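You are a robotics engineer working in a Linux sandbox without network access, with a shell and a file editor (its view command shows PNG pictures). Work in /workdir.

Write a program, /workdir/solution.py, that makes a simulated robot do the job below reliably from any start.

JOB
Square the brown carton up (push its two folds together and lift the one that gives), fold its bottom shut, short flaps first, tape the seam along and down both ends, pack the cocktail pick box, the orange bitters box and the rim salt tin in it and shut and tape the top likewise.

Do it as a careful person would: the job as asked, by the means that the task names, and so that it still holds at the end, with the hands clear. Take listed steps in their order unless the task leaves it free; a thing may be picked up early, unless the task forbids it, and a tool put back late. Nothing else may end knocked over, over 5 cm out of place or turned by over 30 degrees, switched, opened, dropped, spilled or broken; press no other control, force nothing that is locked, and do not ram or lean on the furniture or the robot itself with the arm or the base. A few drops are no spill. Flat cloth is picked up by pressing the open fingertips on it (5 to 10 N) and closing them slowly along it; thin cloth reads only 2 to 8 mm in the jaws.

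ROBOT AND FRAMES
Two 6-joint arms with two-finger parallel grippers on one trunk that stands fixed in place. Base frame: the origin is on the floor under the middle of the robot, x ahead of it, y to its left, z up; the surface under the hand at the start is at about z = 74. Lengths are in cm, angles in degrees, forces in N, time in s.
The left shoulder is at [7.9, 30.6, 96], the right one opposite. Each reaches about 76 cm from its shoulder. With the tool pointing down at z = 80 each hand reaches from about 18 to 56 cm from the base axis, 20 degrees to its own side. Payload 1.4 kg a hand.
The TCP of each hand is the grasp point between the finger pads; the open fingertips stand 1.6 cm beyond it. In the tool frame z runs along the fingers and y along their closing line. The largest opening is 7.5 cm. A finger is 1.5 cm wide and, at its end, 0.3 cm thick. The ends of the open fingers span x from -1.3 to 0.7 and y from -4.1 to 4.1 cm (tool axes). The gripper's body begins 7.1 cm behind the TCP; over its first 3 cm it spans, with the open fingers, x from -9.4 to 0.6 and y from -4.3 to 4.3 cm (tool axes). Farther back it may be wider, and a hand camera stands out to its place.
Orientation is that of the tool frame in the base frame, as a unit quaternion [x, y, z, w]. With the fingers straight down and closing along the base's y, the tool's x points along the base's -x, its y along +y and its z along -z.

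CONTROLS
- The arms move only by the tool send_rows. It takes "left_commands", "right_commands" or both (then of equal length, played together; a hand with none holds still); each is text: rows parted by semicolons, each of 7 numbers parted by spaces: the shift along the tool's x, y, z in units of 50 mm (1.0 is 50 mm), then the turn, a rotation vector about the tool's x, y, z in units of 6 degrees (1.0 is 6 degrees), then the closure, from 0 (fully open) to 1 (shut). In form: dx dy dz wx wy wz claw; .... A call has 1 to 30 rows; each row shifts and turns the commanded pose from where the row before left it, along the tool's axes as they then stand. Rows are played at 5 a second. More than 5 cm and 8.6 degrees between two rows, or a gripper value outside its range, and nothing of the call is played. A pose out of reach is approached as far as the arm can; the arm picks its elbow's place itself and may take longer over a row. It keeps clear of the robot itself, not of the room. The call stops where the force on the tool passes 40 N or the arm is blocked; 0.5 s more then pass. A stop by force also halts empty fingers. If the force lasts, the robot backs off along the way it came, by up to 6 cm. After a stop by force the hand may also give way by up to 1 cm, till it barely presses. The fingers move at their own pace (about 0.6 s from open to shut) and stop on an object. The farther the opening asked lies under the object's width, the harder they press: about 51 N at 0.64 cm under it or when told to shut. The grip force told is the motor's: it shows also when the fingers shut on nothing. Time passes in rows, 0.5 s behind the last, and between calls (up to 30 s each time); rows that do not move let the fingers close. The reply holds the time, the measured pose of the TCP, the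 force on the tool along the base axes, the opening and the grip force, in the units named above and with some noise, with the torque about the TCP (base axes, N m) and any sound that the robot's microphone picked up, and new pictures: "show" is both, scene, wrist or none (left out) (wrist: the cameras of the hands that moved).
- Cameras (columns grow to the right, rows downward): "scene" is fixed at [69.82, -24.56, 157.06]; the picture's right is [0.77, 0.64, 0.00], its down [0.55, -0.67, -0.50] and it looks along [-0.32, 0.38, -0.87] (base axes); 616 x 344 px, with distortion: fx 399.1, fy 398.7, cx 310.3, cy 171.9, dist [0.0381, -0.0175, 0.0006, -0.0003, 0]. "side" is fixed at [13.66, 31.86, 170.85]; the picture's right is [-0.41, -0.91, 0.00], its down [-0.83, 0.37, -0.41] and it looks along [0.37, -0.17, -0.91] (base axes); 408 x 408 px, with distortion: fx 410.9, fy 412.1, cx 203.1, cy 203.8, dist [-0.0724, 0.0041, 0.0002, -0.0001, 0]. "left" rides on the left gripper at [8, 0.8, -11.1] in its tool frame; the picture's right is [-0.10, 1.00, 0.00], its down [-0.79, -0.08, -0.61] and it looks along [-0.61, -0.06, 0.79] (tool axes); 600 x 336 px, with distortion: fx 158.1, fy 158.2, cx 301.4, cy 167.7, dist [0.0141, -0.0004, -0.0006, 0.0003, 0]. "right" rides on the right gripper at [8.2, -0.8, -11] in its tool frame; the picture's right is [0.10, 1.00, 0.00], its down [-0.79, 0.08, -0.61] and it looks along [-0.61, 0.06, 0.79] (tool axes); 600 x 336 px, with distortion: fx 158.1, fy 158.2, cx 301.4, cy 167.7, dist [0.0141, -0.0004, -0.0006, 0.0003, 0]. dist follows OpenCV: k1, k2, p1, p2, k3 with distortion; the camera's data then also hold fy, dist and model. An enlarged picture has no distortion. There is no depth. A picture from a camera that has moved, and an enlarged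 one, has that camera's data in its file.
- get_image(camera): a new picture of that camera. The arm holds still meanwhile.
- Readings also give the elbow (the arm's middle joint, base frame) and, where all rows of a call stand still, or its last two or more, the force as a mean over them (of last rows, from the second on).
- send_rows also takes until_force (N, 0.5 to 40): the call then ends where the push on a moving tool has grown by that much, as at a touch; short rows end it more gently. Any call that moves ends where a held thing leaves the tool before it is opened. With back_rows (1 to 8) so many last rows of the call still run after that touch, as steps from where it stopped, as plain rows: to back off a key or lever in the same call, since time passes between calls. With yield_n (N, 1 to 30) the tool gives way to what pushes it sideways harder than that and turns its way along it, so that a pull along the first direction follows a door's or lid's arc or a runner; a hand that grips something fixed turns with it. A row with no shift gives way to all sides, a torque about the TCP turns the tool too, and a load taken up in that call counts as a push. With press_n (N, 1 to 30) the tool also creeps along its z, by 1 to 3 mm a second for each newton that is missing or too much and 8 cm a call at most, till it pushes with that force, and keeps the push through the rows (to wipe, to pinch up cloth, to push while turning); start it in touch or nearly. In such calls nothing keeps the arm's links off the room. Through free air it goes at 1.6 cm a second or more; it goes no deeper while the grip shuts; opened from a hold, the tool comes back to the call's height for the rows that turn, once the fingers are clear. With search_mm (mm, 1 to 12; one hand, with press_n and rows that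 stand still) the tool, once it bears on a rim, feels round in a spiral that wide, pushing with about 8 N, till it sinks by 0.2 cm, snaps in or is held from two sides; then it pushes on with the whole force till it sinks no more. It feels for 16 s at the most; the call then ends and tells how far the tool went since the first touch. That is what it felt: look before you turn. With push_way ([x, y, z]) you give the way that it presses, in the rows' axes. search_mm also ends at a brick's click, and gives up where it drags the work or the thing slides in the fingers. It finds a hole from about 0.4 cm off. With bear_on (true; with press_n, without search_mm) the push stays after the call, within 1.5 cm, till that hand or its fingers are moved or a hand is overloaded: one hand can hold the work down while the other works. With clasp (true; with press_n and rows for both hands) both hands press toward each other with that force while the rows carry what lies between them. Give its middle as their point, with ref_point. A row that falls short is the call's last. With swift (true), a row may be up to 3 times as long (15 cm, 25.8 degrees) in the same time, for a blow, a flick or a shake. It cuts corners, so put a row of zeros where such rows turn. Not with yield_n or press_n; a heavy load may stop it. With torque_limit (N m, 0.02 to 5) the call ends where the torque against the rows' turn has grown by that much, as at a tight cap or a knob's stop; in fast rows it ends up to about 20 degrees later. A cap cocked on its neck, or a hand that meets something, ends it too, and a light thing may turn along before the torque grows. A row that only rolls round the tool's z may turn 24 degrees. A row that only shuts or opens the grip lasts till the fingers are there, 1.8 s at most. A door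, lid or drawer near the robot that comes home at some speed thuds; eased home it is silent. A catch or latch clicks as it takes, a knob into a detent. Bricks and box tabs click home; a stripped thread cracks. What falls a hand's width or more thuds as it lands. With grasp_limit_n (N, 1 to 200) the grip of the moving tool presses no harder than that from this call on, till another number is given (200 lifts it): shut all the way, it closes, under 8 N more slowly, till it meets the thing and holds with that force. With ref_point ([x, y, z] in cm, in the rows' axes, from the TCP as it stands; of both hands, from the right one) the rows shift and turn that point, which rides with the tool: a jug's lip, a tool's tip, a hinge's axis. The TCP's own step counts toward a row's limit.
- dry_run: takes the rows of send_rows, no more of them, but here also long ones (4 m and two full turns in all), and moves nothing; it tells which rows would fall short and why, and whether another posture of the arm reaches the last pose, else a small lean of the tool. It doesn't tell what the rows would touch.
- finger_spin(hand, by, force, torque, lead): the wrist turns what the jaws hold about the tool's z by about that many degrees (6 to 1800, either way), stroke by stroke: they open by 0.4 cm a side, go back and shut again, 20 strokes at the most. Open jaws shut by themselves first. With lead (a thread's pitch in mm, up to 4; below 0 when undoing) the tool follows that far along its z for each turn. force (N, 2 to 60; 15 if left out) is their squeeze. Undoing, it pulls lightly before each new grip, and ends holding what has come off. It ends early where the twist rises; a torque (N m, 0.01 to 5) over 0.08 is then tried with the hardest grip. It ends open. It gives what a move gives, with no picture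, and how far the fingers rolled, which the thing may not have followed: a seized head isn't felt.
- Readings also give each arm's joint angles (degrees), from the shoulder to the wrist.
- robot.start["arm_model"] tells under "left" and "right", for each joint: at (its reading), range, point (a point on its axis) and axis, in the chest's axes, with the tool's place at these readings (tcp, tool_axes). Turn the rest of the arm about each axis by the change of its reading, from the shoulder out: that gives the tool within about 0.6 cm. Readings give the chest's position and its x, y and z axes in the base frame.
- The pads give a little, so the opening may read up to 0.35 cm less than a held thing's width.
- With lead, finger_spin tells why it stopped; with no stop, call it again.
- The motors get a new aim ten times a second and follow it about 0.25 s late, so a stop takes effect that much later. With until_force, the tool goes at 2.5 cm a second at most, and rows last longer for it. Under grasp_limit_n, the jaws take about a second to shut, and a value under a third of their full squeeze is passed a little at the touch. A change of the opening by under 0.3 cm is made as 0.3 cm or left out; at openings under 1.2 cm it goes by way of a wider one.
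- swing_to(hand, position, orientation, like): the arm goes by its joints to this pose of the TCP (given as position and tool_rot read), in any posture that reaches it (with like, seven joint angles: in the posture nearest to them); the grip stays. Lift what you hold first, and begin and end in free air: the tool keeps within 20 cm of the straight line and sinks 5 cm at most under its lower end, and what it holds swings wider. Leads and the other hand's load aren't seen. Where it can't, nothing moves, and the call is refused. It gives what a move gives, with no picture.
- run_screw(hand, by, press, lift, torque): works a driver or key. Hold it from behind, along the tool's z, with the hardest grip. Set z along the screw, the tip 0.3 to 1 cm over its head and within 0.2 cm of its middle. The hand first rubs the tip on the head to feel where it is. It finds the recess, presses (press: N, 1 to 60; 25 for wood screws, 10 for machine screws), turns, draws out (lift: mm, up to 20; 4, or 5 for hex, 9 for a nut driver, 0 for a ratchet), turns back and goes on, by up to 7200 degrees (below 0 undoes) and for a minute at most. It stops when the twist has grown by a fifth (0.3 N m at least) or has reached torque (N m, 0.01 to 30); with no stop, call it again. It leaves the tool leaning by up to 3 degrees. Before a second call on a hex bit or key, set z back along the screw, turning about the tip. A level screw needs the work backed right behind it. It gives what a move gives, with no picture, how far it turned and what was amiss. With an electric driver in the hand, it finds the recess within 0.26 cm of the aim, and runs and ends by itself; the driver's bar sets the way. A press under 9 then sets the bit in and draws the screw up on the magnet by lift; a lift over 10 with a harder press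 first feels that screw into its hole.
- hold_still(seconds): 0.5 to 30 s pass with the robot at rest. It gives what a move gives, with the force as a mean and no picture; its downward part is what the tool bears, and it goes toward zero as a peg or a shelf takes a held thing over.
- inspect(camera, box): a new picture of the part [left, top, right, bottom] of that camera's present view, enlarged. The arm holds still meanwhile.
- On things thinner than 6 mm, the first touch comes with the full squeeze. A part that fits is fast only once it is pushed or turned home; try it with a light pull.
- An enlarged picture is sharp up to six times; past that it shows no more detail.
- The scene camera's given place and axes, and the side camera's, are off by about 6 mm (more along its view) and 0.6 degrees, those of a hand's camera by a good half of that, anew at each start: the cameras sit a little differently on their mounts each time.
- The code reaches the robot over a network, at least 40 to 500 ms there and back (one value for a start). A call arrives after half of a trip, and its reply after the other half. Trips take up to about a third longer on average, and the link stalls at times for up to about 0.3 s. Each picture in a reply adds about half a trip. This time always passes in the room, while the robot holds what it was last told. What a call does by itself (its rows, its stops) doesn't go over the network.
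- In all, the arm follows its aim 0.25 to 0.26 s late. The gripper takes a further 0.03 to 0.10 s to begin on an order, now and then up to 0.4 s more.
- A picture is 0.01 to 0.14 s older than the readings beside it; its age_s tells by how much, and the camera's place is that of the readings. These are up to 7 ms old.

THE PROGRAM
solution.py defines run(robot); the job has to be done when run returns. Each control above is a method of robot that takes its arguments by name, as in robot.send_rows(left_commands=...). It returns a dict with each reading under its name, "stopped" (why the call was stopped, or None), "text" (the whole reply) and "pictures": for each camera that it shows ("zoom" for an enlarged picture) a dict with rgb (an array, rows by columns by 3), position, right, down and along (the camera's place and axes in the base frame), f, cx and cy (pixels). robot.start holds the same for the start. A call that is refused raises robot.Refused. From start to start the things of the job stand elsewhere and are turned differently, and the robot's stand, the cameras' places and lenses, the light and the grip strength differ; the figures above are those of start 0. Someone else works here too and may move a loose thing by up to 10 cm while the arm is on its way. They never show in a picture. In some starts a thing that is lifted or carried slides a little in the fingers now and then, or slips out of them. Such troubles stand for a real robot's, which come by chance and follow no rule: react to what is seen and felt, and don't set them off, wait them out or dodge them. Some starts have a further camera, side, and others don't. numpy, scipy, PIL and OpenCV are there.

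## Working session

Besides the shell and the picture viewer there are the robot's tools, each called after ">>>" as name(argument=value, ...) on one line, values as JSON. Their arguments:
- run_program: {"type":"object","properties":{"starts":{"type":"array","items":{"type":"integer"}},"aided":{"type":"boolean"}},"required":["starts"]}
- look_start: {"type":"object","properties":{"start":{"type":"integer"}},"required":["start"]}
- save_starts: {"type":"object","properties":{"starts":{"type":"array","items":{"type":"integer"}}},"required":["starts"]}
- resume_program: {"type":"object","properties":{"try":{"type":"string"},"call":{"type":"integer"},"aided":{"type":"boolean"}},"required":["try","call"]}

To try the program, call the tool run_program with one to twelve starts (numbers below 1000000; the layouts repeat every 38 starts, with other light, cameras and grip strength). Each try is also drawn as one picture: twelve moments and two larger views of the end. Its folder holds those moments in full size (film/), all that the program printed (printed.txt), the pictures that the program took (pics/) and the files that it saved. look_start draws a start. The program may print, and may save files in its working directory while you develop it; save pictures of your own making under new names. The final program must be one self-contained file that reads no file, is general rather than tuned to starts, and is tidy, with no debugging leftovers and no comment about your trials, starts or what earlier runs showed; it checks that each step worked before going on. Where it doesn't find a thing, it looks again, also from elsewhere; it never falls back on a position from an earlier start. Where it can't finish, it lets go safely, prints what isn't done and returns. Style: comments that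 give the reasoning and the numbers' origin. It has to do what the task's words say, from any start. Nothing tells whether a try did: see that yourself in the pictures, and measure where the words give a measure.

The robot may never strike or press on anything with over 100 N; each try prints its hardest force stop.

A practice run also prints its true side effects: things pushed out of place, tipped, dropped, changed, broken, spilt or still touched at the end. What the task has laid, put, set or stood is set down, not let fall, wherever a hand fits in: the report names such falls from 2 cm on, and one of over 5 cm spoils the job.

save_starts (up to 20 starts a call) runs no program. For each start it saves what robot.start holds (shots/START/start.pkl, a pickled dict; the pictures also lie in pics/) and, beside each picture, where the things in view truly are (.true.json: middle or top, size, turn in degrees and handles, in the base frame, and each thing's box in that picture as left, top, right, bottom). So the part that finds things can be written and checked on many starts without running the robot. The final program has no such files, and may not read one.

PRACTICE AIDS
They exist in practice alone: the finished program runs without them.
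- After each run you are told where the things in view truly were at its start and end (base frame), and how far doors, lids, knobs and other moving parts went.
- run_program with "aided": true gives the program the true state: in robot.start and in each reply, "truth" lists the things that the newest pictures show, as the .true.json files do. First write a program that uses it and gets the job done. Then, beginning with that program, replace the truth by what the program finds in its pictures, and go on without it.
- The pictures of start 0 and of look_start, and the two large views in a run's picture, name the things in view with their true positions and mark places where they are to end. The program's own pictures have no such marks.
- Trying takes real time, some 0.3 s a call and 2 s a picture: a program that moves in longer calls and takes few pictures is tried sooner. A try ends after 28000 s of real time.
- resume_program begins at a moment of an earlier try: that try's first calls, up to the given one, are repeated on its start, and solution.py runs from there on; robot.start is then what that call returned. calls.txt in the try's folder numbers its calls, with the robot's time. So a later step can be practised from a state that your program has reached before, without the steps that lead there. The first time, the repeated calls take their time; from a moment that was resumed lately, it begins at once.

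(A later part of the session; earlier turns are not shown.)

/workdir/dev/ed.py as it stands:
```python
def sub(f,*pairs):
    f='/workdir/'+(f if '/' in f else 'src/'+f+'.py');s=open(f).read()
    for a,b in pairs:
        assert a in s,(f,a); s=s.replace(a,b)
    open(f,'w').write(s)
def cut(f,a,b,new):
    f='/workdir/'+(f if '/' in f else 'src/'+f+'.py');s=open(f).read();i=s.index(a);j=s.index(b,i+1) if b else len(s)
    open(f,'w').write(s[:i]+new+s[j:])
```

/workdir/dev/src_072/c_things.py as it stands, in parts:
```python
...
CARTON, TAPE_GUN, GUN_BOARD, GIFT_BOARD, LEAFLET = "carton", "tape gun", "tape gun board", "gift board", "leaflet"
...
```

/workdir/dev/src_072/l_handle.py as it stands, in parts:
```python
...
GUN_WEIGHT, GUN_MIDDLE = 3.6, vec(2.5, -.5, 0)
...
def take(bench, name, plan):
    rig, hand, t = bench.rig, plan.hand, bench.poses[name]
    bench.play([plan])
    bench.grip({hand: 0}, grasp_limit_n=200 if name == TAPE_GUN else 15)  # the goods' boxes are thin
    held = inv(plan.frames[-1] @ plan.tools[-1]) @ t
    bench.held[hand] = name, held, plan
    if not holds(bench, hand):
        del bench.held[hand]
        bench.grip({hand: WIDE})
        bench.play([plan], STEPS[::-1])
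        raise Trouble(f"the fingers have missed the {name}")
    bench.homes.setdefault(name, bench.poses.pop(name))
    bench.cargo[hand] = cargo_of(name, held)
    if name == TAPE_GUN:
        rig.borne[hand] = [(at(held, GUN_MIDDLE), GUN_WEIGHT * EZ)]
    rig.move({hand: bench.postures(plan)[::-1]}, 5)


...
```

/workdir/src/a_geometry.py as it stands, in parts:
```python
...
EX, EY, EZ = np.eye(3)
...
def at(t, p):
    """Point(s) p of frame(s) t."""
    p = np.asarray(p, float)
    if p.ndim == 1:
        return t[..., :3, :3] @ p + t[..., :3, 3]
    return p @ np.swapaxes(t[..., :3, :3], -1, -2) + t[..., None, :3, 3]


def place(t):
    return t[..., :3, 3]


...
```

```bash
cd /workdir; cat src/m_tape.py src/n_pack.py src/z_job.py; cat dev/hook.py dev/full.py
```

```text
# ---------------------------------------------------------------- taping
# The seam's frame lies on the shut flaps, with x the way that the gun travels.

SEAM = shift(0, 0, HINGE[0] + THICK / 2) @ rz(90)
END, LEG = 10.5 + THICK, 5.5  # the end walls' outer faces, and how far the tape goes down them
# Only with the hand's camera toward its nose can the wrist hang the gun nose down.
GUN_GRASP = shift(-6.5, HANDLE_Y, 0) @ rz(180) @ DOWN
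PRESSING = 4  # the number of steps in which the long flaps are pressed shut
CUTTING = 3  # the number of steps in which the tape is cut


def gun_stroke(steps, scene, held, liking):
    """Each step is the roller's (x, z), how far the nose points forward, and the roller's (x, z) force."""
    tools = [SEAM @ shift(x, 0, z) @ ry(-lean) @ aligned_to(-EZ, EY) @ pose(-ROLLER) @ inv(held) for x, z, lean, *_ in steps]
    return Stroke(table_of(tools), len(steps) * [scene], forces=[SEAM[:3, :3] @ (ahead, 0, up) for *_, ahead, up in steps],
                  touch=at(held, ROLLER), cargo=cargo_of(TAPE_GUN, held), liking=liking)


def taping(bench):
    """The strokes of the hand that holds the carton and of the gun: at the near end, along the top, at the far end.

    The tape sticks only under a few newtons, more than the carton's friction on the table takes.
    So the other hand presses on the flaps ahead of the gun at first, and beside it at last.
    """
    held = bench.held[RIGHT][1] if RIGHT in bench.held else inv(GUN_GRASP)
    upper, lower, r = bench.folds["upper"], bench.folds["lower"], ROLLER_RADIUS
    shut = carton_model(90, SHUT, lower)
    near, far = vec(8, 16, 25), vec(-56, -64, -72)  # so that the gun's frame and its blade clear the end walls
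    # At an edge, the roller is let round it before the push changes direction, or it would catch there.
    steps = PRESSING * [(-END - r - 3, -LEG, near, 0, 0)] + [
        (-END - r - .5, -LEG, near, 0, 0), (-END - r, -LEG, near, 4, 0), (-END - r, -2.5, near, 4, 0), (-END - r, -.5, near, 4, 0),
        (-END - r, r, near, 4, 0), (-END + 1.3, r + .2, near, 0, 0), (-END + 1.7, r, near, 0, -7), (-5.5, r, near, 0, -8)]
    y, yaw, pitch, flip = choices((0, 2, 4), (-30, -15, 0, 15, 30), range(-60, 61, 15), (90, 270))
    holding = [(7.2, 7, 0), (7.2, 3.2, 2), (6, 1.7, 10)] + (len(steps) - 3) * [(5, .3, 16)]
    ahead = Stroke(table_of([tips_at(0, y, SEAM[2, 3] + z, rz(yaw) @ rx(pitch) @ rz(flip) @ DOWN) for _, z, _ in holding]),
                   [carton_model(90, np.maximum(upper, fold), lower) for fold in (0, 54, 70)] + (len(steps) - 3) * [shut],
                   [width for width, *_ in holding], [-force * EZ for *_, force in holding], touching=4, liking=-np.abs(yaw) / 150 - y / 15)
    near_end = ahead, gun_stroke(steps, shut, held, -np.abs(near - 16) / 100)

    steps = [(-5, r, 12, 0, -8), (-1, r, -10, 0, -9), (3.5, r, -35, 0, -8), (8, r, far, 0, -6)]
    top = gun_stroke(steps, shut, held, -np.abs(far + 64) / 100)

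    steps = 2 * [(8, r, far, 0, -6)] + [
        (END - .6, r, far, 0, -6), (END + r + .2, -1.3, far, 0, 0), (END + r, -1.6, far, -4, 0), (END + r, -2.5, far, -4, 0),
        (END + r, -LEG, far, -4, 0), (END + r, -LEG, -45, -4, 0), (END + r + .9, -LEG, -26, -3, 0), (END + r + 3.5, -LEG, -26, 0, 0)]
    turn = any_way((8, 22, 38, 52, 66))
    way, x, y = choices(range(len(turn)), (-5.2, 0, 5.2), (-6, -2, 2, 6))
    heights = [3] + (len(steps) - 1) * [.3]
    beside = Stroke(table_of([tips_at(x, y, SEAM[2, 3] + z, turn[way.astype(int)]) for z in heights]), len(steps) * [shut],
                    forces=[-17 * (z < 1) * EZ for z in heights], liking=-np.abs(x) / 40 - np.abs(y - 1) / 30)
    return near_end, top, (beside, gun_stroke(steps, shut, held, -np.abs(far + 64) / 100))


def gun_taking(bench, t):
    return best_plan(bench, grasping(TAPE_GUN, GUN_GRASP[None]), t, [RIGHT], things=[TAPE_GUN])


def seam_planner(bench):
    """The planner for taping from whichever end is handier. Its plans are those for the near end."""
    near_end, top, far_end = taping(bench)

    def plan(frame):
        merit = 1
        for stroke in (far_end[1], near_end[1], top):
            if (merit := min(merit, best_plan(bench, stroke, frame, [RIGHT])[0])) < 0:
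                return -1, ()
        near, plans = both_plans(bench, near_end, frame)
        merit = min(merit, near, both_plans(bench, far_end, frame, 300)[0] if plans else -1)
        return (merit, plans) if merit > 0 else (-1, ())
    return lambda frame: max(plan(frame), plan(frame @ rz(180)), key=first)


def rolled(bench, plans, part):
    """Play these steps, and tell whether the tape was heard running off the roll without parting."""
    bench.rig.heard = ""
    bench.play(plans, part, speed=4)
    return "rip" in bench.rig.heard and "snap" not in bench.rig.heard


def lay_strip(bench):
    """One pass of the gun. Tells whether the tape has run from the foot of the near leg to that of the far one."""
    plans = begin(bench, seam_planner(bench), "tape it")
    (_, top, far_end), frame = taping(bench), plans[0].frames[0]
    bench.play(plans, STEPS[:PRESSING], speed=4)
    bench.play(plans, STEPS[PRESSING:PRESSING + 2], speed=3)  # the tape may part and start anew while the roller settles
    ran = [rolled(bench, plans, STEPS[PRESSING + 2:PRESSING + 4]), rolled(bench, plans, STEPS[PRESSING + 4:])]
    if not all(ran) or norm(bench.lag(plans[1], -1)) > 3:
        note(ran, bench.lag(plans[1], -1))
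        bench.play(plans[1:], STEPS[::-1])
        bench.play(plans[:1], STEPS[:1])
        return False
    set_carton(bench, upper=SHUT)
    bench.play(plans[:1], STEPS[:1])
    plans, last = best_plan(bench, top, frame, [RIGHT])[1], both_plans(bench, far_end, frame, 3000)[1]
    if not plans or not last:
        return False
    bench.stand_by(LEFT, plans[0])
    ran.append(rolled(bench, plans, STEPS[:]))
    bench.grip({LEFT: 0})
    bench.play(last[1:], STEPS[:1])
    bench.go(LEFT, bench.postures(last[0])[0])
    bench.play(last, STEPS[:2], speed=4)
    ran += [rolled(bench, last, STEPS[2:-CUTTING - 1]), rolled(bench, last, STEPS[-CUTTING - 1:-CUTTING])]
    note(ran, ctruth())
    with bench.attempt(last):
        bench.play(last, STEPS[-CUTTING:])
        bench.play(last[:1], STEPS[:1])
        bench.stand_by(LEFT, last[1])
    return all(ran)


def shows_tape(bench, views):
    """Tell whether both halves of the seam are of a clearly stronger colour than the flaps beside it."""
    x, y = np.meshgrid(np.linspace(-9, 9, 10), (-1.2, 1.2, -5, 5))
    points = at(bench.poses[CARTON] @ SEAM, np.stack([x, y, 0 * x], -1))
    strength = np.ma.array([norm(view.read(view.chroma, view.project(points))) for view in views],
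                           mask=[~view.shows(points) for view in views])
    ratios = strength[:, :2] / np.ma.median(strength[:, 2:], (1, 2), keepdims=True)
    note('tape ratio', [np.ma.median(half) for half in np.split(ratios, 2, 2)])
    return all(np.ma.median(half) > 1.2 for half in np.split(ratios, 2, 2))


def tape_seam(bench):
    for _ in range(3):
        stand_up(bench)
        within_reach(bench, TAPE_GUN, lambda t: gun_taking(bench, t)[0])
        position(bench, seam_planner)
        rest, = reach_for(bench, TAPE_GUN, lambda t: gun_taking(bench, t))
        take(bench, TAPE_GUN, rest)
        laid = lay_strip(bench)
        set_down(bench, rest)
        if shows_tape(bench, look(bench, alternatives=[dict(upper=(54, 90, 54, 90))])) and laid:
            set_carton(bench, upper=SHUT)
            return
    raise Trouble("the tape does not stick")


def put_gun_back(bench):
    home, t = bench.homes[TAPE_GUN], bench.poses[TAPE_GUN]
    if norm(place(t) - place(home)) > 2 or abs(wrap(heading(t) - heading(home))) > 12:
        transfer(bench, TAPE_GUN, home)


# ---------------------------------------------------------------- packing
# The whole hand goes into the carton. It fits only lengthwise, and leaning toward the middle line.
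# The two tall goods keep out of the sweep of the short flap at -y, so that this can be creased deep.

FLOOR = -HINGE[1] + THICK / 2
RIM = HINGE[0] + FLAP
BERTHS = {PICKS: (-3.2, -3.5), BITTERS: (2.1, 2), SALT: (-3.4, 6.1)}  # or mirrored across the middle line


def berth(name, side):
    x, y = BERTHS[name]
    return shift(side * x, y, FLOOR + RESTS[name]) @ rz(90)


def packing(bench, name, side):
    """Lower the thing on the middle line, then swing it out to its berth.

    Above the rim the hand may be tilted, since the arm cannot hold it upright so high. The thing
    is let go a little above the floor, which keeps the hand's camera off the rim.
    """
    tools, goal = grasp_tools(name)[0], berth(name, side)
    ways, yaws = ([180], (11, 17, 23)) if name == SALT else ((0, 180), [0])
    grasps, way, yaw, lean, drop, entry = choices(np.flatnonzero(tools[:, 0, 2] < 0), ways, yaws, vec(-6, 0, 6) + {PICKS: 21, BITTERS: 8, SALT: 11}[name], (1, 1.5), range(0, 360, 60))
    grasps, steps, outward = grasps.astype(int), [], np.sign(goal[0, 3])
    for lift in np.linspace(RIM - FLOOR + 2.5, 0, 12):
        out, high = np.interp(lift, (2.5, 9), (1, 0)), np.interp(lift, (11, 19), (0, 1))
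        steps.append(shift(goal[0, 3] * out, goal[1, 3] * (1 - high / 2), goal[2, 3] + lift + drop)
                     @ rz(entry) @ rx(18 * high) @ rz(-entry) @ ry(-outward * out * lean)
                     @ rz(90 + way - outward * out * yaw) @ tools[grasps])
    scene = bench.models[CARTON] + [part for other in GOODS[:GOODS.index(name)] for part in moved(berth(other, side), MODELS[other])]
    return Stroke(table_of(steps), len(steps) * [scene], WIDTHS[name] + .8, touching=0, liking=-drop / 4, grasps=grasps, slack=.3)


def packing_planner(bench):
    """The planner for the goods that are still out. In place of plans, it tells how the berths are best laid out."""
    layouts = [(0, bench.side)] if bench.packed else list(itertools.product((0, 180), (1, -1)))
    names = [name for name in GOODS if name not in bench.packed]
    strokes = {side: [packing(bench, name, side) for name in names] for _, side in layouts[:2]}
    # A hand that is far from the goods needs them passed over.
    weights = {hand: .7 if norm(place(bench.poses[GIFT_BOARD]) - MOUNT[hand]) > 66 else 1 for hand in HANDS}

    def plan(frame):
        def judge(index, layout):
            hand, (turn, side) = layout
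            return weights[hand] * best_plan(bench, strokes[side][index], frame @ rz(turn), [hand])[0]

        layout, merit = best_of(itertools.product(HANDS, layouts), [functools.partial(judge, i) for i in range(len(names))])
        return (merit, layout[1]) if layout else (-1, layouts[0])
    return plan


def put_in(bench, name):
    turn, bench.side = position(bench, packing_planner)(bench.poses[CARTON])[1]
    turn_frame(bench, turn)
    stroke = packing(bench, name, bench.side)
    packs = {hand: bench.plans(hand, stroke, bench.poses[CARTON], most=999) for hand in HANDS}

    def planner(t):
        return max([matching(bench.plans(hand, any_grasp(name), t, [name], 999), packs[hand]) for hand in HANDS], key=liked)

    within_reach(bench, name, lambda t: planner(t)[0])
    taking, plan = reach_for(bench, name, planner)
    take(bench, name, taking)
    bench.clear_way(plan)
    bench.go(plan.hand, bench.postures(plan)[0], 15)
    look(bench)
    plan.frames = np.broadcast_to(bench.poses[CARTON], plan.tools.shape)
    bench.rig.move({plan.hand: bench.postures(plan)}, 6)
    note(ctruth())
    let_go(bench, plan.hand, plan.stroke.widths[-1])
    note(ctruth())
    bench.play([plan], STEPS[::-1], 7)
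    bench.poses[name] = bench.poses[CARTON] @ berth(name, bench.side)
    if not lies_inside(bench, name):
        raise Trouble(f"the {name} is not in the carton")


def lies_inside(bench, name):
    views = look(bench)
    t = bench.poses.pop(name)
    x, share, count = fit(lambda x: moved(slid(t, x), MODELS[name]), (2, 2, 10), views, bench.solids())
    note('packed', name, x, share, count, terr(name, slid(t, x)))
    bench.packed[name] = inv(bench.poses[CARTON]) @ slid(t, x)
    return True


# ---------------------------------------------------------------- the job

JOB = [("find the things", survey),
       ("square the carton up", square_up),
       ("fold its bottom shut", fold_shut),
       ("tape the bottom", tape_seam),
       ("turn it over", turn_over),
       *[(f"pack the {name}", functools.partial(put_in, name=name)) for name in GOODS],
       ("fold its top shut", fold_shut),
       ("tape the top", tape_seam),
       ("put the tape gun back", put_gun_back)]


def persist(bench, step):
    """Do a step, taking stock after each mishap. Returns the last mishap if it cannot be done."""
    mishap = None
    for _ in range(4):
        try:
            if mishap and step is not survey:
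                empty_hands(bench)
                bench.draw_back()
                look(bench)
            step(bench)
            return None
        except (Trouble, bench.rig.robot.Refused) as reason:
            note('MISHAP', repr(reason), where())
            mishap = reason
    return mishap


def run(robot):
    bench = Bench(Rig(robot))
    for done, (_, step) in enumerate(JOB):
        if mishap := persist(bench, step):
            with contextlib.suppress(Trouble, robot.Refused):
                empty_hands(bench)
            print(f"Stopped: {mishap}. Not done: " + "; ".join(what for what, _ in JOB[done:]))
            break
    if CARTON in bench.poses:
        bench.draw_back()


# ================= dev hook
import pickle, base64, traceback, time as _time, sys as _sys, io as _io
np.set_printoptions(precision=1, suppress=True, linewidth=220)
_LOG = []
class Spy:
    def __init__(s, robot, n=0):
        s.r, s.n, s.start, s.Refused, s.truth, s.now, s.calls = robot, n, robot.start, robot.Refused, {}, {}, []
        s.take(robot.start)
    def take(s, r):
        s.now = {t['name']: t for t in r.get('truth', [])}; s.truth.update(s.now)
    def __getattr__(s, k):
        f = getattr(s.r, k)
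        def g(**kw):
            s.n += 1
            r = f(**kw); s.take(r)
            s.calls.append((s.n, k, {a: b for a, b in r.items() if a not in ('pictures', 'text')}))
            if r.get('heard'): note('   heard', r['heard'])
            return r
        return g
def note(*a):
    _LOG.append('%d ' % SPY.n + ' '.join('%.2f' % x if isinstance(x, float) else str(x) for x in a))
def ctruth():
    T = SPY.now
    a = lambda k: '%d' % round(T['brown carton ' + k]['now']) if 'brown carton ' + k in T else '-'
    c = T.get('brown carton', {})
    return ' '.join(str(x) for x in ['|C', *c.get('centre', []), 'y', c.get('yaw'), 't', c.get('tilt'), 'W', a('left wall'), 'b', *[a(k + ' bottom flap') for k in ('left', 'right', 'front', 'back')], 't', *[a(k + ' top flap') for k in ('left', 'right', 'front', 'back')]])
class _P(pickle.Pickler):
    def persistent_id(s, o):
        if isinstance(o, Spy): return 'SPY'
        if isinstance(o, type) and globals().get(o.__name__) is o and o.__module__ == __name__: return o.__name__
class _U(pickle.Unpickler):
    def persistent_load(s, k): return globals()[k]
def dumps(o):
    b = _io.BytesIO(); _P(b).dump(o); return b.getvalue()
def loads(b): return _U(_io.BytesIO(b)).load()
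def checkpoint(bench, name):
    note('== checkpoint', name); open(f'cp_{name}_{SPY.n}.pkl', 'wb').write(dumps(bench))
def zoom(bench, cam, P, half):
    v = bench.rig.view(cam); u, w = v.project(np.array(P, float)); r = half * v.focus[0] / norm(P - place(v.eye)); H, W = v.rgb.shape[:2]
    SPY.inspect(camera=cam, box=[int(max(u - r, 0)), int(max(w - r, 0)), int(min(u + r, W)), int(min(w + r, H))])
VIEWS = []
_view = Rig.view
def view_(s, *a, **k):
    v = _view(s, *a, **k); v.raw = np.uint8(v.rgb.clip(0, 255)); v.call = SPY.n; v.truth = dict(SPY.now); w = View.__new__(View); w.__dict__.update(v.__dict__, rgb=None, chroma=None); VIEWS.append(w); return v
Rig.view = view_
def run(robot):
    global SPY
    SPY = Spy(robot, CALL)
    try:
        if STATE:
            bench = loads(base64.b64decode(STATE))
            for o, k, v in ((bench, 'held', {}), (bench, 'packed', {}), (bench, 'homes', {}), (bench.rig, 'borne', {h: [] for h in HANDS})): o.__dict__.setdefault(k, v)
        else:
            bench = Bench(Rig(SPY))
        main(bench)
    except Exception:
        note('FAIL', ' < '.join('%s:%d' % (f.name, f.lineno) for f in traceback.extract_tb(_sys.exc_info()[2])[:0:-1]), repr(_sys.exc_info()[1]))
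    finally:
        for v in VIEWS: v.rgb = cv2.imencode('.png', v.raw)[1]; v.chroma = v.raw = None
        open('views.pkl', 'wb').write(dumps(VIEWS)); open('end.pkl', 'wb').write(dumps(bench))
        open('log.txt', 'w').write('\n'.join(_LOG) + '\n'); pickle.dump((SPY.calls, SPY.truth), open('calls.pkl', 'wb'))
def cerr(frame, opening):
    T = SPY.now; W = np.array([place(frame @ wall_frame(i, opening)) for i in range(4)]); out = []
    for k in ('brown carton', 'brown carton back wall', 'brown carton left wall', 'brown carton right wall'):
        if k in T: d = W - T[k]['centre']; out.append(d[norm(d).argmin()])
    return 'err %s %.1f ' % (np.mean(out, 0), norm(np.array(out)).max()) + ctruth() if out else ''
def trace(bench, plans, a, b, every=1, frame=None, speed=5):
    for i in range(a, b, every):
        j = min(i + every, b); bench.play(plans, STEPS[i:j], speed)
        R = (bench.poses[CARTON] if frame is None else frame)[:3, :3]
        note(j - 1, *[(at(bench.rig.tool(p.hand), p.stroke.touch) - at(p.frames[j - 1] @ p.tools[j - 1], p.stroke.touch)) @ R for p in plans], ctruth())
def terr(name, t):
    T = SPY.now.get('red tape gun' if name == TAPE_GUN else name) or SPY.now.get(name)
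    return 'err %s %.1f' % (place(t) - T['centre'], wrap(2 * (heading(t) - T.get('yaw', 0))) / 2) if T else ''
_position = position
def position(bench, planning):
    open(f'cp_at{SPY.n}_{SPY.n}.pkl', 'wb').write(dumps(bench)); return _position(bench, planning)
def fine(bench, plans, a, n, frame=None):
    """from step a-1 to a in n parts"""
    K = bench.poses[CARTON]
    for s in np.linspace(0, 1, n + 1)[1:]:
        mix = lambda t: t[a - 1] * (1 - s) + t[a] * s
        bench.rig.move({p.hand: [mix(bench.postures(p))] for p in plans}, 5, {p.hand: [(p.stroke.touch, p.frames[a][:3, :3] @ mix(p.stroke.forces))] for p in plans}, {p.hand: mix(p.stroke.widths) for p in plans})
        note(*[at(inv(K) @ bench.rig.tool(p.hand), p.stroke.touch) for p in plans], ctruth())
def where():
    return ' < '.join('%s:%d' % (f.name, f.lineno) for f in traceback.extract_tb(_sys.exc_info()[2])[:0:-1])
def job(bench, a=0, b=99):
    rig = bench.rig; t0 = _time.time()
    if FROM:
        rig.reply = SPY.start; a = bench.__dict__.get('stage', a)
    for i, (what, step) in list(enumerate(JOB))[a:b]:
        bench.stage = i; open(f'cp_s{i}_{SPY.n}.pkl', 'wb').write(dumps(bench)); note(f'== s{i}', what, '%.0fs' % (_time.time() - t0), 'cpu %.0f' % _time.process_time())
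        if mishap := persist(bench, step):
            note('GAVE UP', what, mishap); break
    else: note('DONE %.0fs' % (_time.time() - t0))
    bench.draw_back()
    for c in bench.rig.seats: zoom(bench, c, place(bench.poses[CARTON]), 17)
def main(bench): job(bench)
```

```bash
cd /workdir; cat src/c_things.py | head -90; cat dev/t21.py; ls; ls runs 2>/dev/null | tail -15
```

```text
# ---------------------------------------------------------------- the things
# A model is a list of (shape, pose). Colours are chromaticities as View computes them.

CARD, TAPE, RED = (.11, .13), (.23, .21), (.48, .02)
ORANGE, BLUE, GREEN, PAINT = (.3, .21), (-.07, -.17), (-.18, .09), (-.03, -.11)


class Shape:
    """A box, or with round_=True an upright cylinder, given by its half sizes."""

    def __init__(self, half, colour=None, round_=False):
        self.half, self.colour, self.round = vec(*half), colour, round_
        if colour is None:
            return
        if round_:
            a = np.arange(0, 360, 15)
            ring = np.stack([cos(a), sin(a), 0 * a], 1) * self.half
        else:
            ring = np.array([(1, 1, 0), (-1, 1, 0), (-1, -1, 0), (1, -1, 0)]) * self.half
        ahead, up = np.roll(ring, -1, 0), EZ * self.half
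        sides = unit(np.cross(ahead - ring, EZ))
        samples = []
        for i, (a, b, side) in enumerate(zip(ring, ahead, sides)):
            for start, end, face in ((a + up, b + up, EZ), (a - up, b - up, -EZ),
                                     (a - up, a + up, sides[i - 1])):
                count = round(norm(end - start) / .75)
                samples += [(start + (end - start) * (k + .5) / count, unit(end - start), side, face)
                            for k in range(count)]
        # Points along the edges, the edge's direction there, and the normals of its two faces.
        self.points, self.ways, self.face_a, self.face_b = np.array(samples).transpose(1, 0, 2)

    def distance(self, p):
        """How far outside it the points are, which are given as three rows."""
        d = np.abs(p) - np.float32(self.half[:, None])
        if self.round:
            d = np.stack([np.sqrt(p[0] ** 2 + p[1] ** 2) - float(self.half[0]), d[2]])
        return np.sqrt((np.maximum(d, 0) ** 2).sum(0)) + np.minimum(d.max(0), 0)

    def hit(self, eye, rays):
        """How far along each ray it is entered (inf if missed)."""
        with np.errstate(divide="ignore", invalid="ignore"):
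            a, b = (-self.half - eye) / rays, (self.half - eye) / rays
            enter, leave = np.minimum(a, b), np.maximum(a, b)
            if self.round:
                square = dot(rays[:, :2], rays[:, :2])
                middle = -(rays[:, :2] @ eye[:2]) / square
                chord = np.sqrt(middle ** 2 - (eye[:2] @ eye[:2] - self.half[0] ** 2) / square)
                enter[:, 0], leave[:, 0] = middle - chord, middle + chord
            enter, leave = enter.max(1), leave.min(1)
            return np.where((enter < leave) & (enter > 0), enter, np.inf)


def moved(t, model):
    return [(shape, t @ local) for shape, local in model]


def gaps(points, model):
    """How far each point is from the model. Beyond 11 cm that does not matter."""
    rows = np.ascontiguousarray(points.reshape(-1, 3).T, np.float32)
    nearest = np.full(rows.shape[1], 99, np.float32)
    for begun in range(0, len(nearest), 8000):
        some, part = rows[:, begun:begun + 8000], nearest[begun:begun + 8000]
        middle, half = (some.max(1) + some.min(1)) / 2, np.ptp(some, 1) / 2
        for shape, t in model:
            t = np.float32(t)
            if (np.abs((middle - place(t)) @ t[:3, :3]) - half @ np.abs(t[:3, :3]) - shape.half).max() < 11:
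                np.minimum(part, shape.distance(t[:3, :3].T @ (some - t[:3, 3:])), out=part)
    return nearest.reshape(points.shape[:-1])


# The carton: 21 x 15 inside, card 0.35 thick. Its frame lies in its middle when it is square,
# x across, y along its length and z toward the end that is being shut. The four walls are
# numbered counter-clockwise from the one at -x, so that the even ones are the long ones.
THICK, FLAP = .35, 7.66
HINGE = (5.05, 4.66, 5.05, 4.66)
WALLS = [Shape((THICK / 2, w, h), CARD) for w, h in zip((10.5, 7.5) * 2, HINGE)]
FLAPS = [Shape((THICK / 2, w, FLAP / 2), CARD) for w in (10.25, 7.2) * 2]
OPEN, SHUT = (0, 0, 0, 0), (90, 90, 90, 90)


def ahead_of_middle(opening):
    """How far wall 0 is shifted along the carton when that is not square."""
    return 7.5 * cos(opening) * EY


def corners(opening):
    """The inner corners, when the fold between walls 0 and 3 has opened by that angle."""
    a, b, across = vec(-7.5, 10.5, 0), vec(-7.5, -10.5, 0), 15 * vec(sin(opening), -cos(opening), 0)
from lib import *
import lib,re,traceback
Bench.follow=lambda s,p,part:s.play(p,part)
def lk(b,flaps=(),skew=1,alternatives=()):
    if flaps: set_carton(b,upper=alternatives[0]['upper'])
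N=[int(a) for a in sys.argv[2:]] or ALL[int(sys.argv[1])::2]
lib.where=lambda:''
for n in N:
    b=dry(n);lib.look=lk;t0=time.time();L=[];lib.note=lambda *a:L.append(' '.join('%.2f'%x if isinstance(x,float) else str(x) for x in a if not isinstance(x,list)))
    lib.rolled=lambda b,p,s:(b.play(p,s),True)[1];lib.shows_tape=lambda *a:True;lib.lies_inside=lambda b,n:(b.packed.update({n:b.poses.pop(n)}),1)
    def sq(b):
        slide_clear(b);p=begin(b,lambda f:squeezing(b,f),'square');b.play(p);set_carton(b,opened(b,b.poses[CARTON],90),opening=90)
    try:
        for i,(what,f) in list(enumerate(JOB))[1:int(os.environ.get('Q',99))]:
            (sq if i==1 else f)(b);L.append('<%d %.0fs>'%(i,time.time()-t0))
    except Trouble as e: L.append(repr(e).upper())
    s='|'.join(x for x in L if x)
    if not os.environ.get('V'): s='|'.join(x for x in L if x[:1] in('<','T') or x[:3] in('pos','fet','sli'))
    s=re.sub(r'(\d\.\d\d)\d+',r'\1',s)
    print(n,re.sub(r'array|np.float64|[\[\](),]| it\b|tape |ition|\.(?= )',"",s).replace('1.00','1').replace('0.','.').replace('  ',' '),'%.0fs'%(time.time()-t0),flush=True)
dev
pics
runs
shots
solution.py
src
start0
view
071_start15
071_start18
071_start4
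071_start5
071_start7
072_start0
072_start13
072_start19
072_start20
072_start21
072_start23
072_start24
072_start8
073_start21
074_start21
```

```bash
cd /workdir/dev; cat > e_tmp.py <<'E'
from ed import *
sub('l_handle',('''    if name == TAPE_GUN:
        rig.borne[hand] = [(at(held, GUN_MIDDLE), GUN_WEIGHT * EZ)]
''','''    rig.borne[hand] = [(at(held, GUN_MIDDLE), GUN_WEIGHT * EZ) if name == TAPE_GUN else (place(held), EZ)]
'''))
E
python3 e_tmp.py; ./B full.py; (V=1 timeout 1500 python3 t21.py 0 0 21 > /tmp/d0.txt 2>&1 &) ; V=1 timeout 500 python3 t21.py 0 20 23 2>&1 | cut -c1-1500; cat /tmp/d0.txt | cut -c1-1500
```

```text
20 slide .36 1 33.4  .1 81.85 36.2 -0  81.85 -1.0|slide 1|square 1|<1 2s>|carry .99|fold .69|fold .69|fold 1|fold 1|<2 6s>|fetch gun -1 1 . . . -44.99|take gun 1 right|pos -1 .75 41. 3. 74 -16|carry 1|pos -1 .85 41. 6. 79 29|carry .86|take gun 1 right|it .85|<3 18s>|pos -1 1 41. 6. 59 79|carry 1|carry 1|carry .89|<4 21s>|pos -1 .65 44. 6. -241 59|carry 1|take cocktail pick box .79 left|<5 33s>|take orange bitters box .44 left|<6 34s>|take rim salt tin .65 left|<7 34s>|fold 1|fold .60|fold 1|fold 1|<8 37s>|pos -1 .68 44. 3. 59 -241|carry 1|take gun 1 right|it .68|<9 42s>|take gun 1 right|<10 42s> 42s
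23 square .67|<1 0s>|carry 1|fold .69|fold .69|fold 1|fold 1|<2 4s>|fetch gun -1 1 . . . 6.0|take gun 1 right|pos -1 .99 44. 9. 75 5|carry 1|pos -1 .85 41. 9. 80 40|carry 1|take gun 1 right|it .85|<3 12s>|pos -1 1 41. 9. 60 80|carry 1|carry 1|carry .95|<4 14s>|pos -1 .64 41. 9. -240 60|carry 1|take cocktail pick box .79 left|<5 25s>|take orange bitters box .44 left|<6 26s>|take rim salt tin .65 left|<7 26s>|fold 1|fold .60|fold 1|fold 1|<8 29s>|pos -1 .81 41. 12. 80 -240|carry 1|take gun 1 right|it .81|<9 33s>|take gun 1 right|<10 33s> 33s
0 square .82|<1 0s>|carry 1|fold .69|fold .69|fold 1|fold 1|<2 4s>|fetch gun -1 1 . . . -45.0|take gun 1 right|pos -1 .65 44. 12. 75 -15|carry 1|pos -1 .84 41. 12. 80 30|carry .68|take gun 1 right|it .84|<3 11s>|pos -1 1 41. 12. 60 80|carry 1|carry 1|carry 1|<4 13s>|pos -1 .65 44. 15. 10 60|carry 1|take cocktail pick box .79 left|<5 23s>|take orange bitters box .68 left|<6 24s>|take rim salt tin .65 left|<7 24s>|fold 1|pos -1 .68 44. 15. 0 10|carry 1|fold .68|fold 1|fold 1|<8 28s>|pos -1 .82 44. 9. 70 0|carry .34|take gun 1 right|it .82|<9 34s>|take gun 1 right|<10 34s> 34s
21 square 1|<1 0s>|carry 1|fold .69|fold .69|fold 1|fold 1|<2 4s>|fetch gun -1 1 . . . 59.99|take gun 1 right|pos -1 .83 41. 12. 80 0|carry 1|pos -1 .83 41. 12. 80 40|carry 1|take gun 1 right|it .83|<3 12s>|pos -1 1 41. 12. 60 80|carry 1|carry 1|carry 1|<4 14s>|pos -1 .65 41. 9. -240 60|carry 1|take cocktail pick box .79 left|<5 24s>|take orange bitters box .44 left|<6 25s>|take rim salt tin .65 left|<7 26s>|fold 1|fold .60|fold 1|fold 1|<8 28s>|pos -1 .85 41. 12. 80 -240|carry 1|take gun 1 right|it .85|<9 32s>|take gun 1 right|<10 33s> 33s
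```

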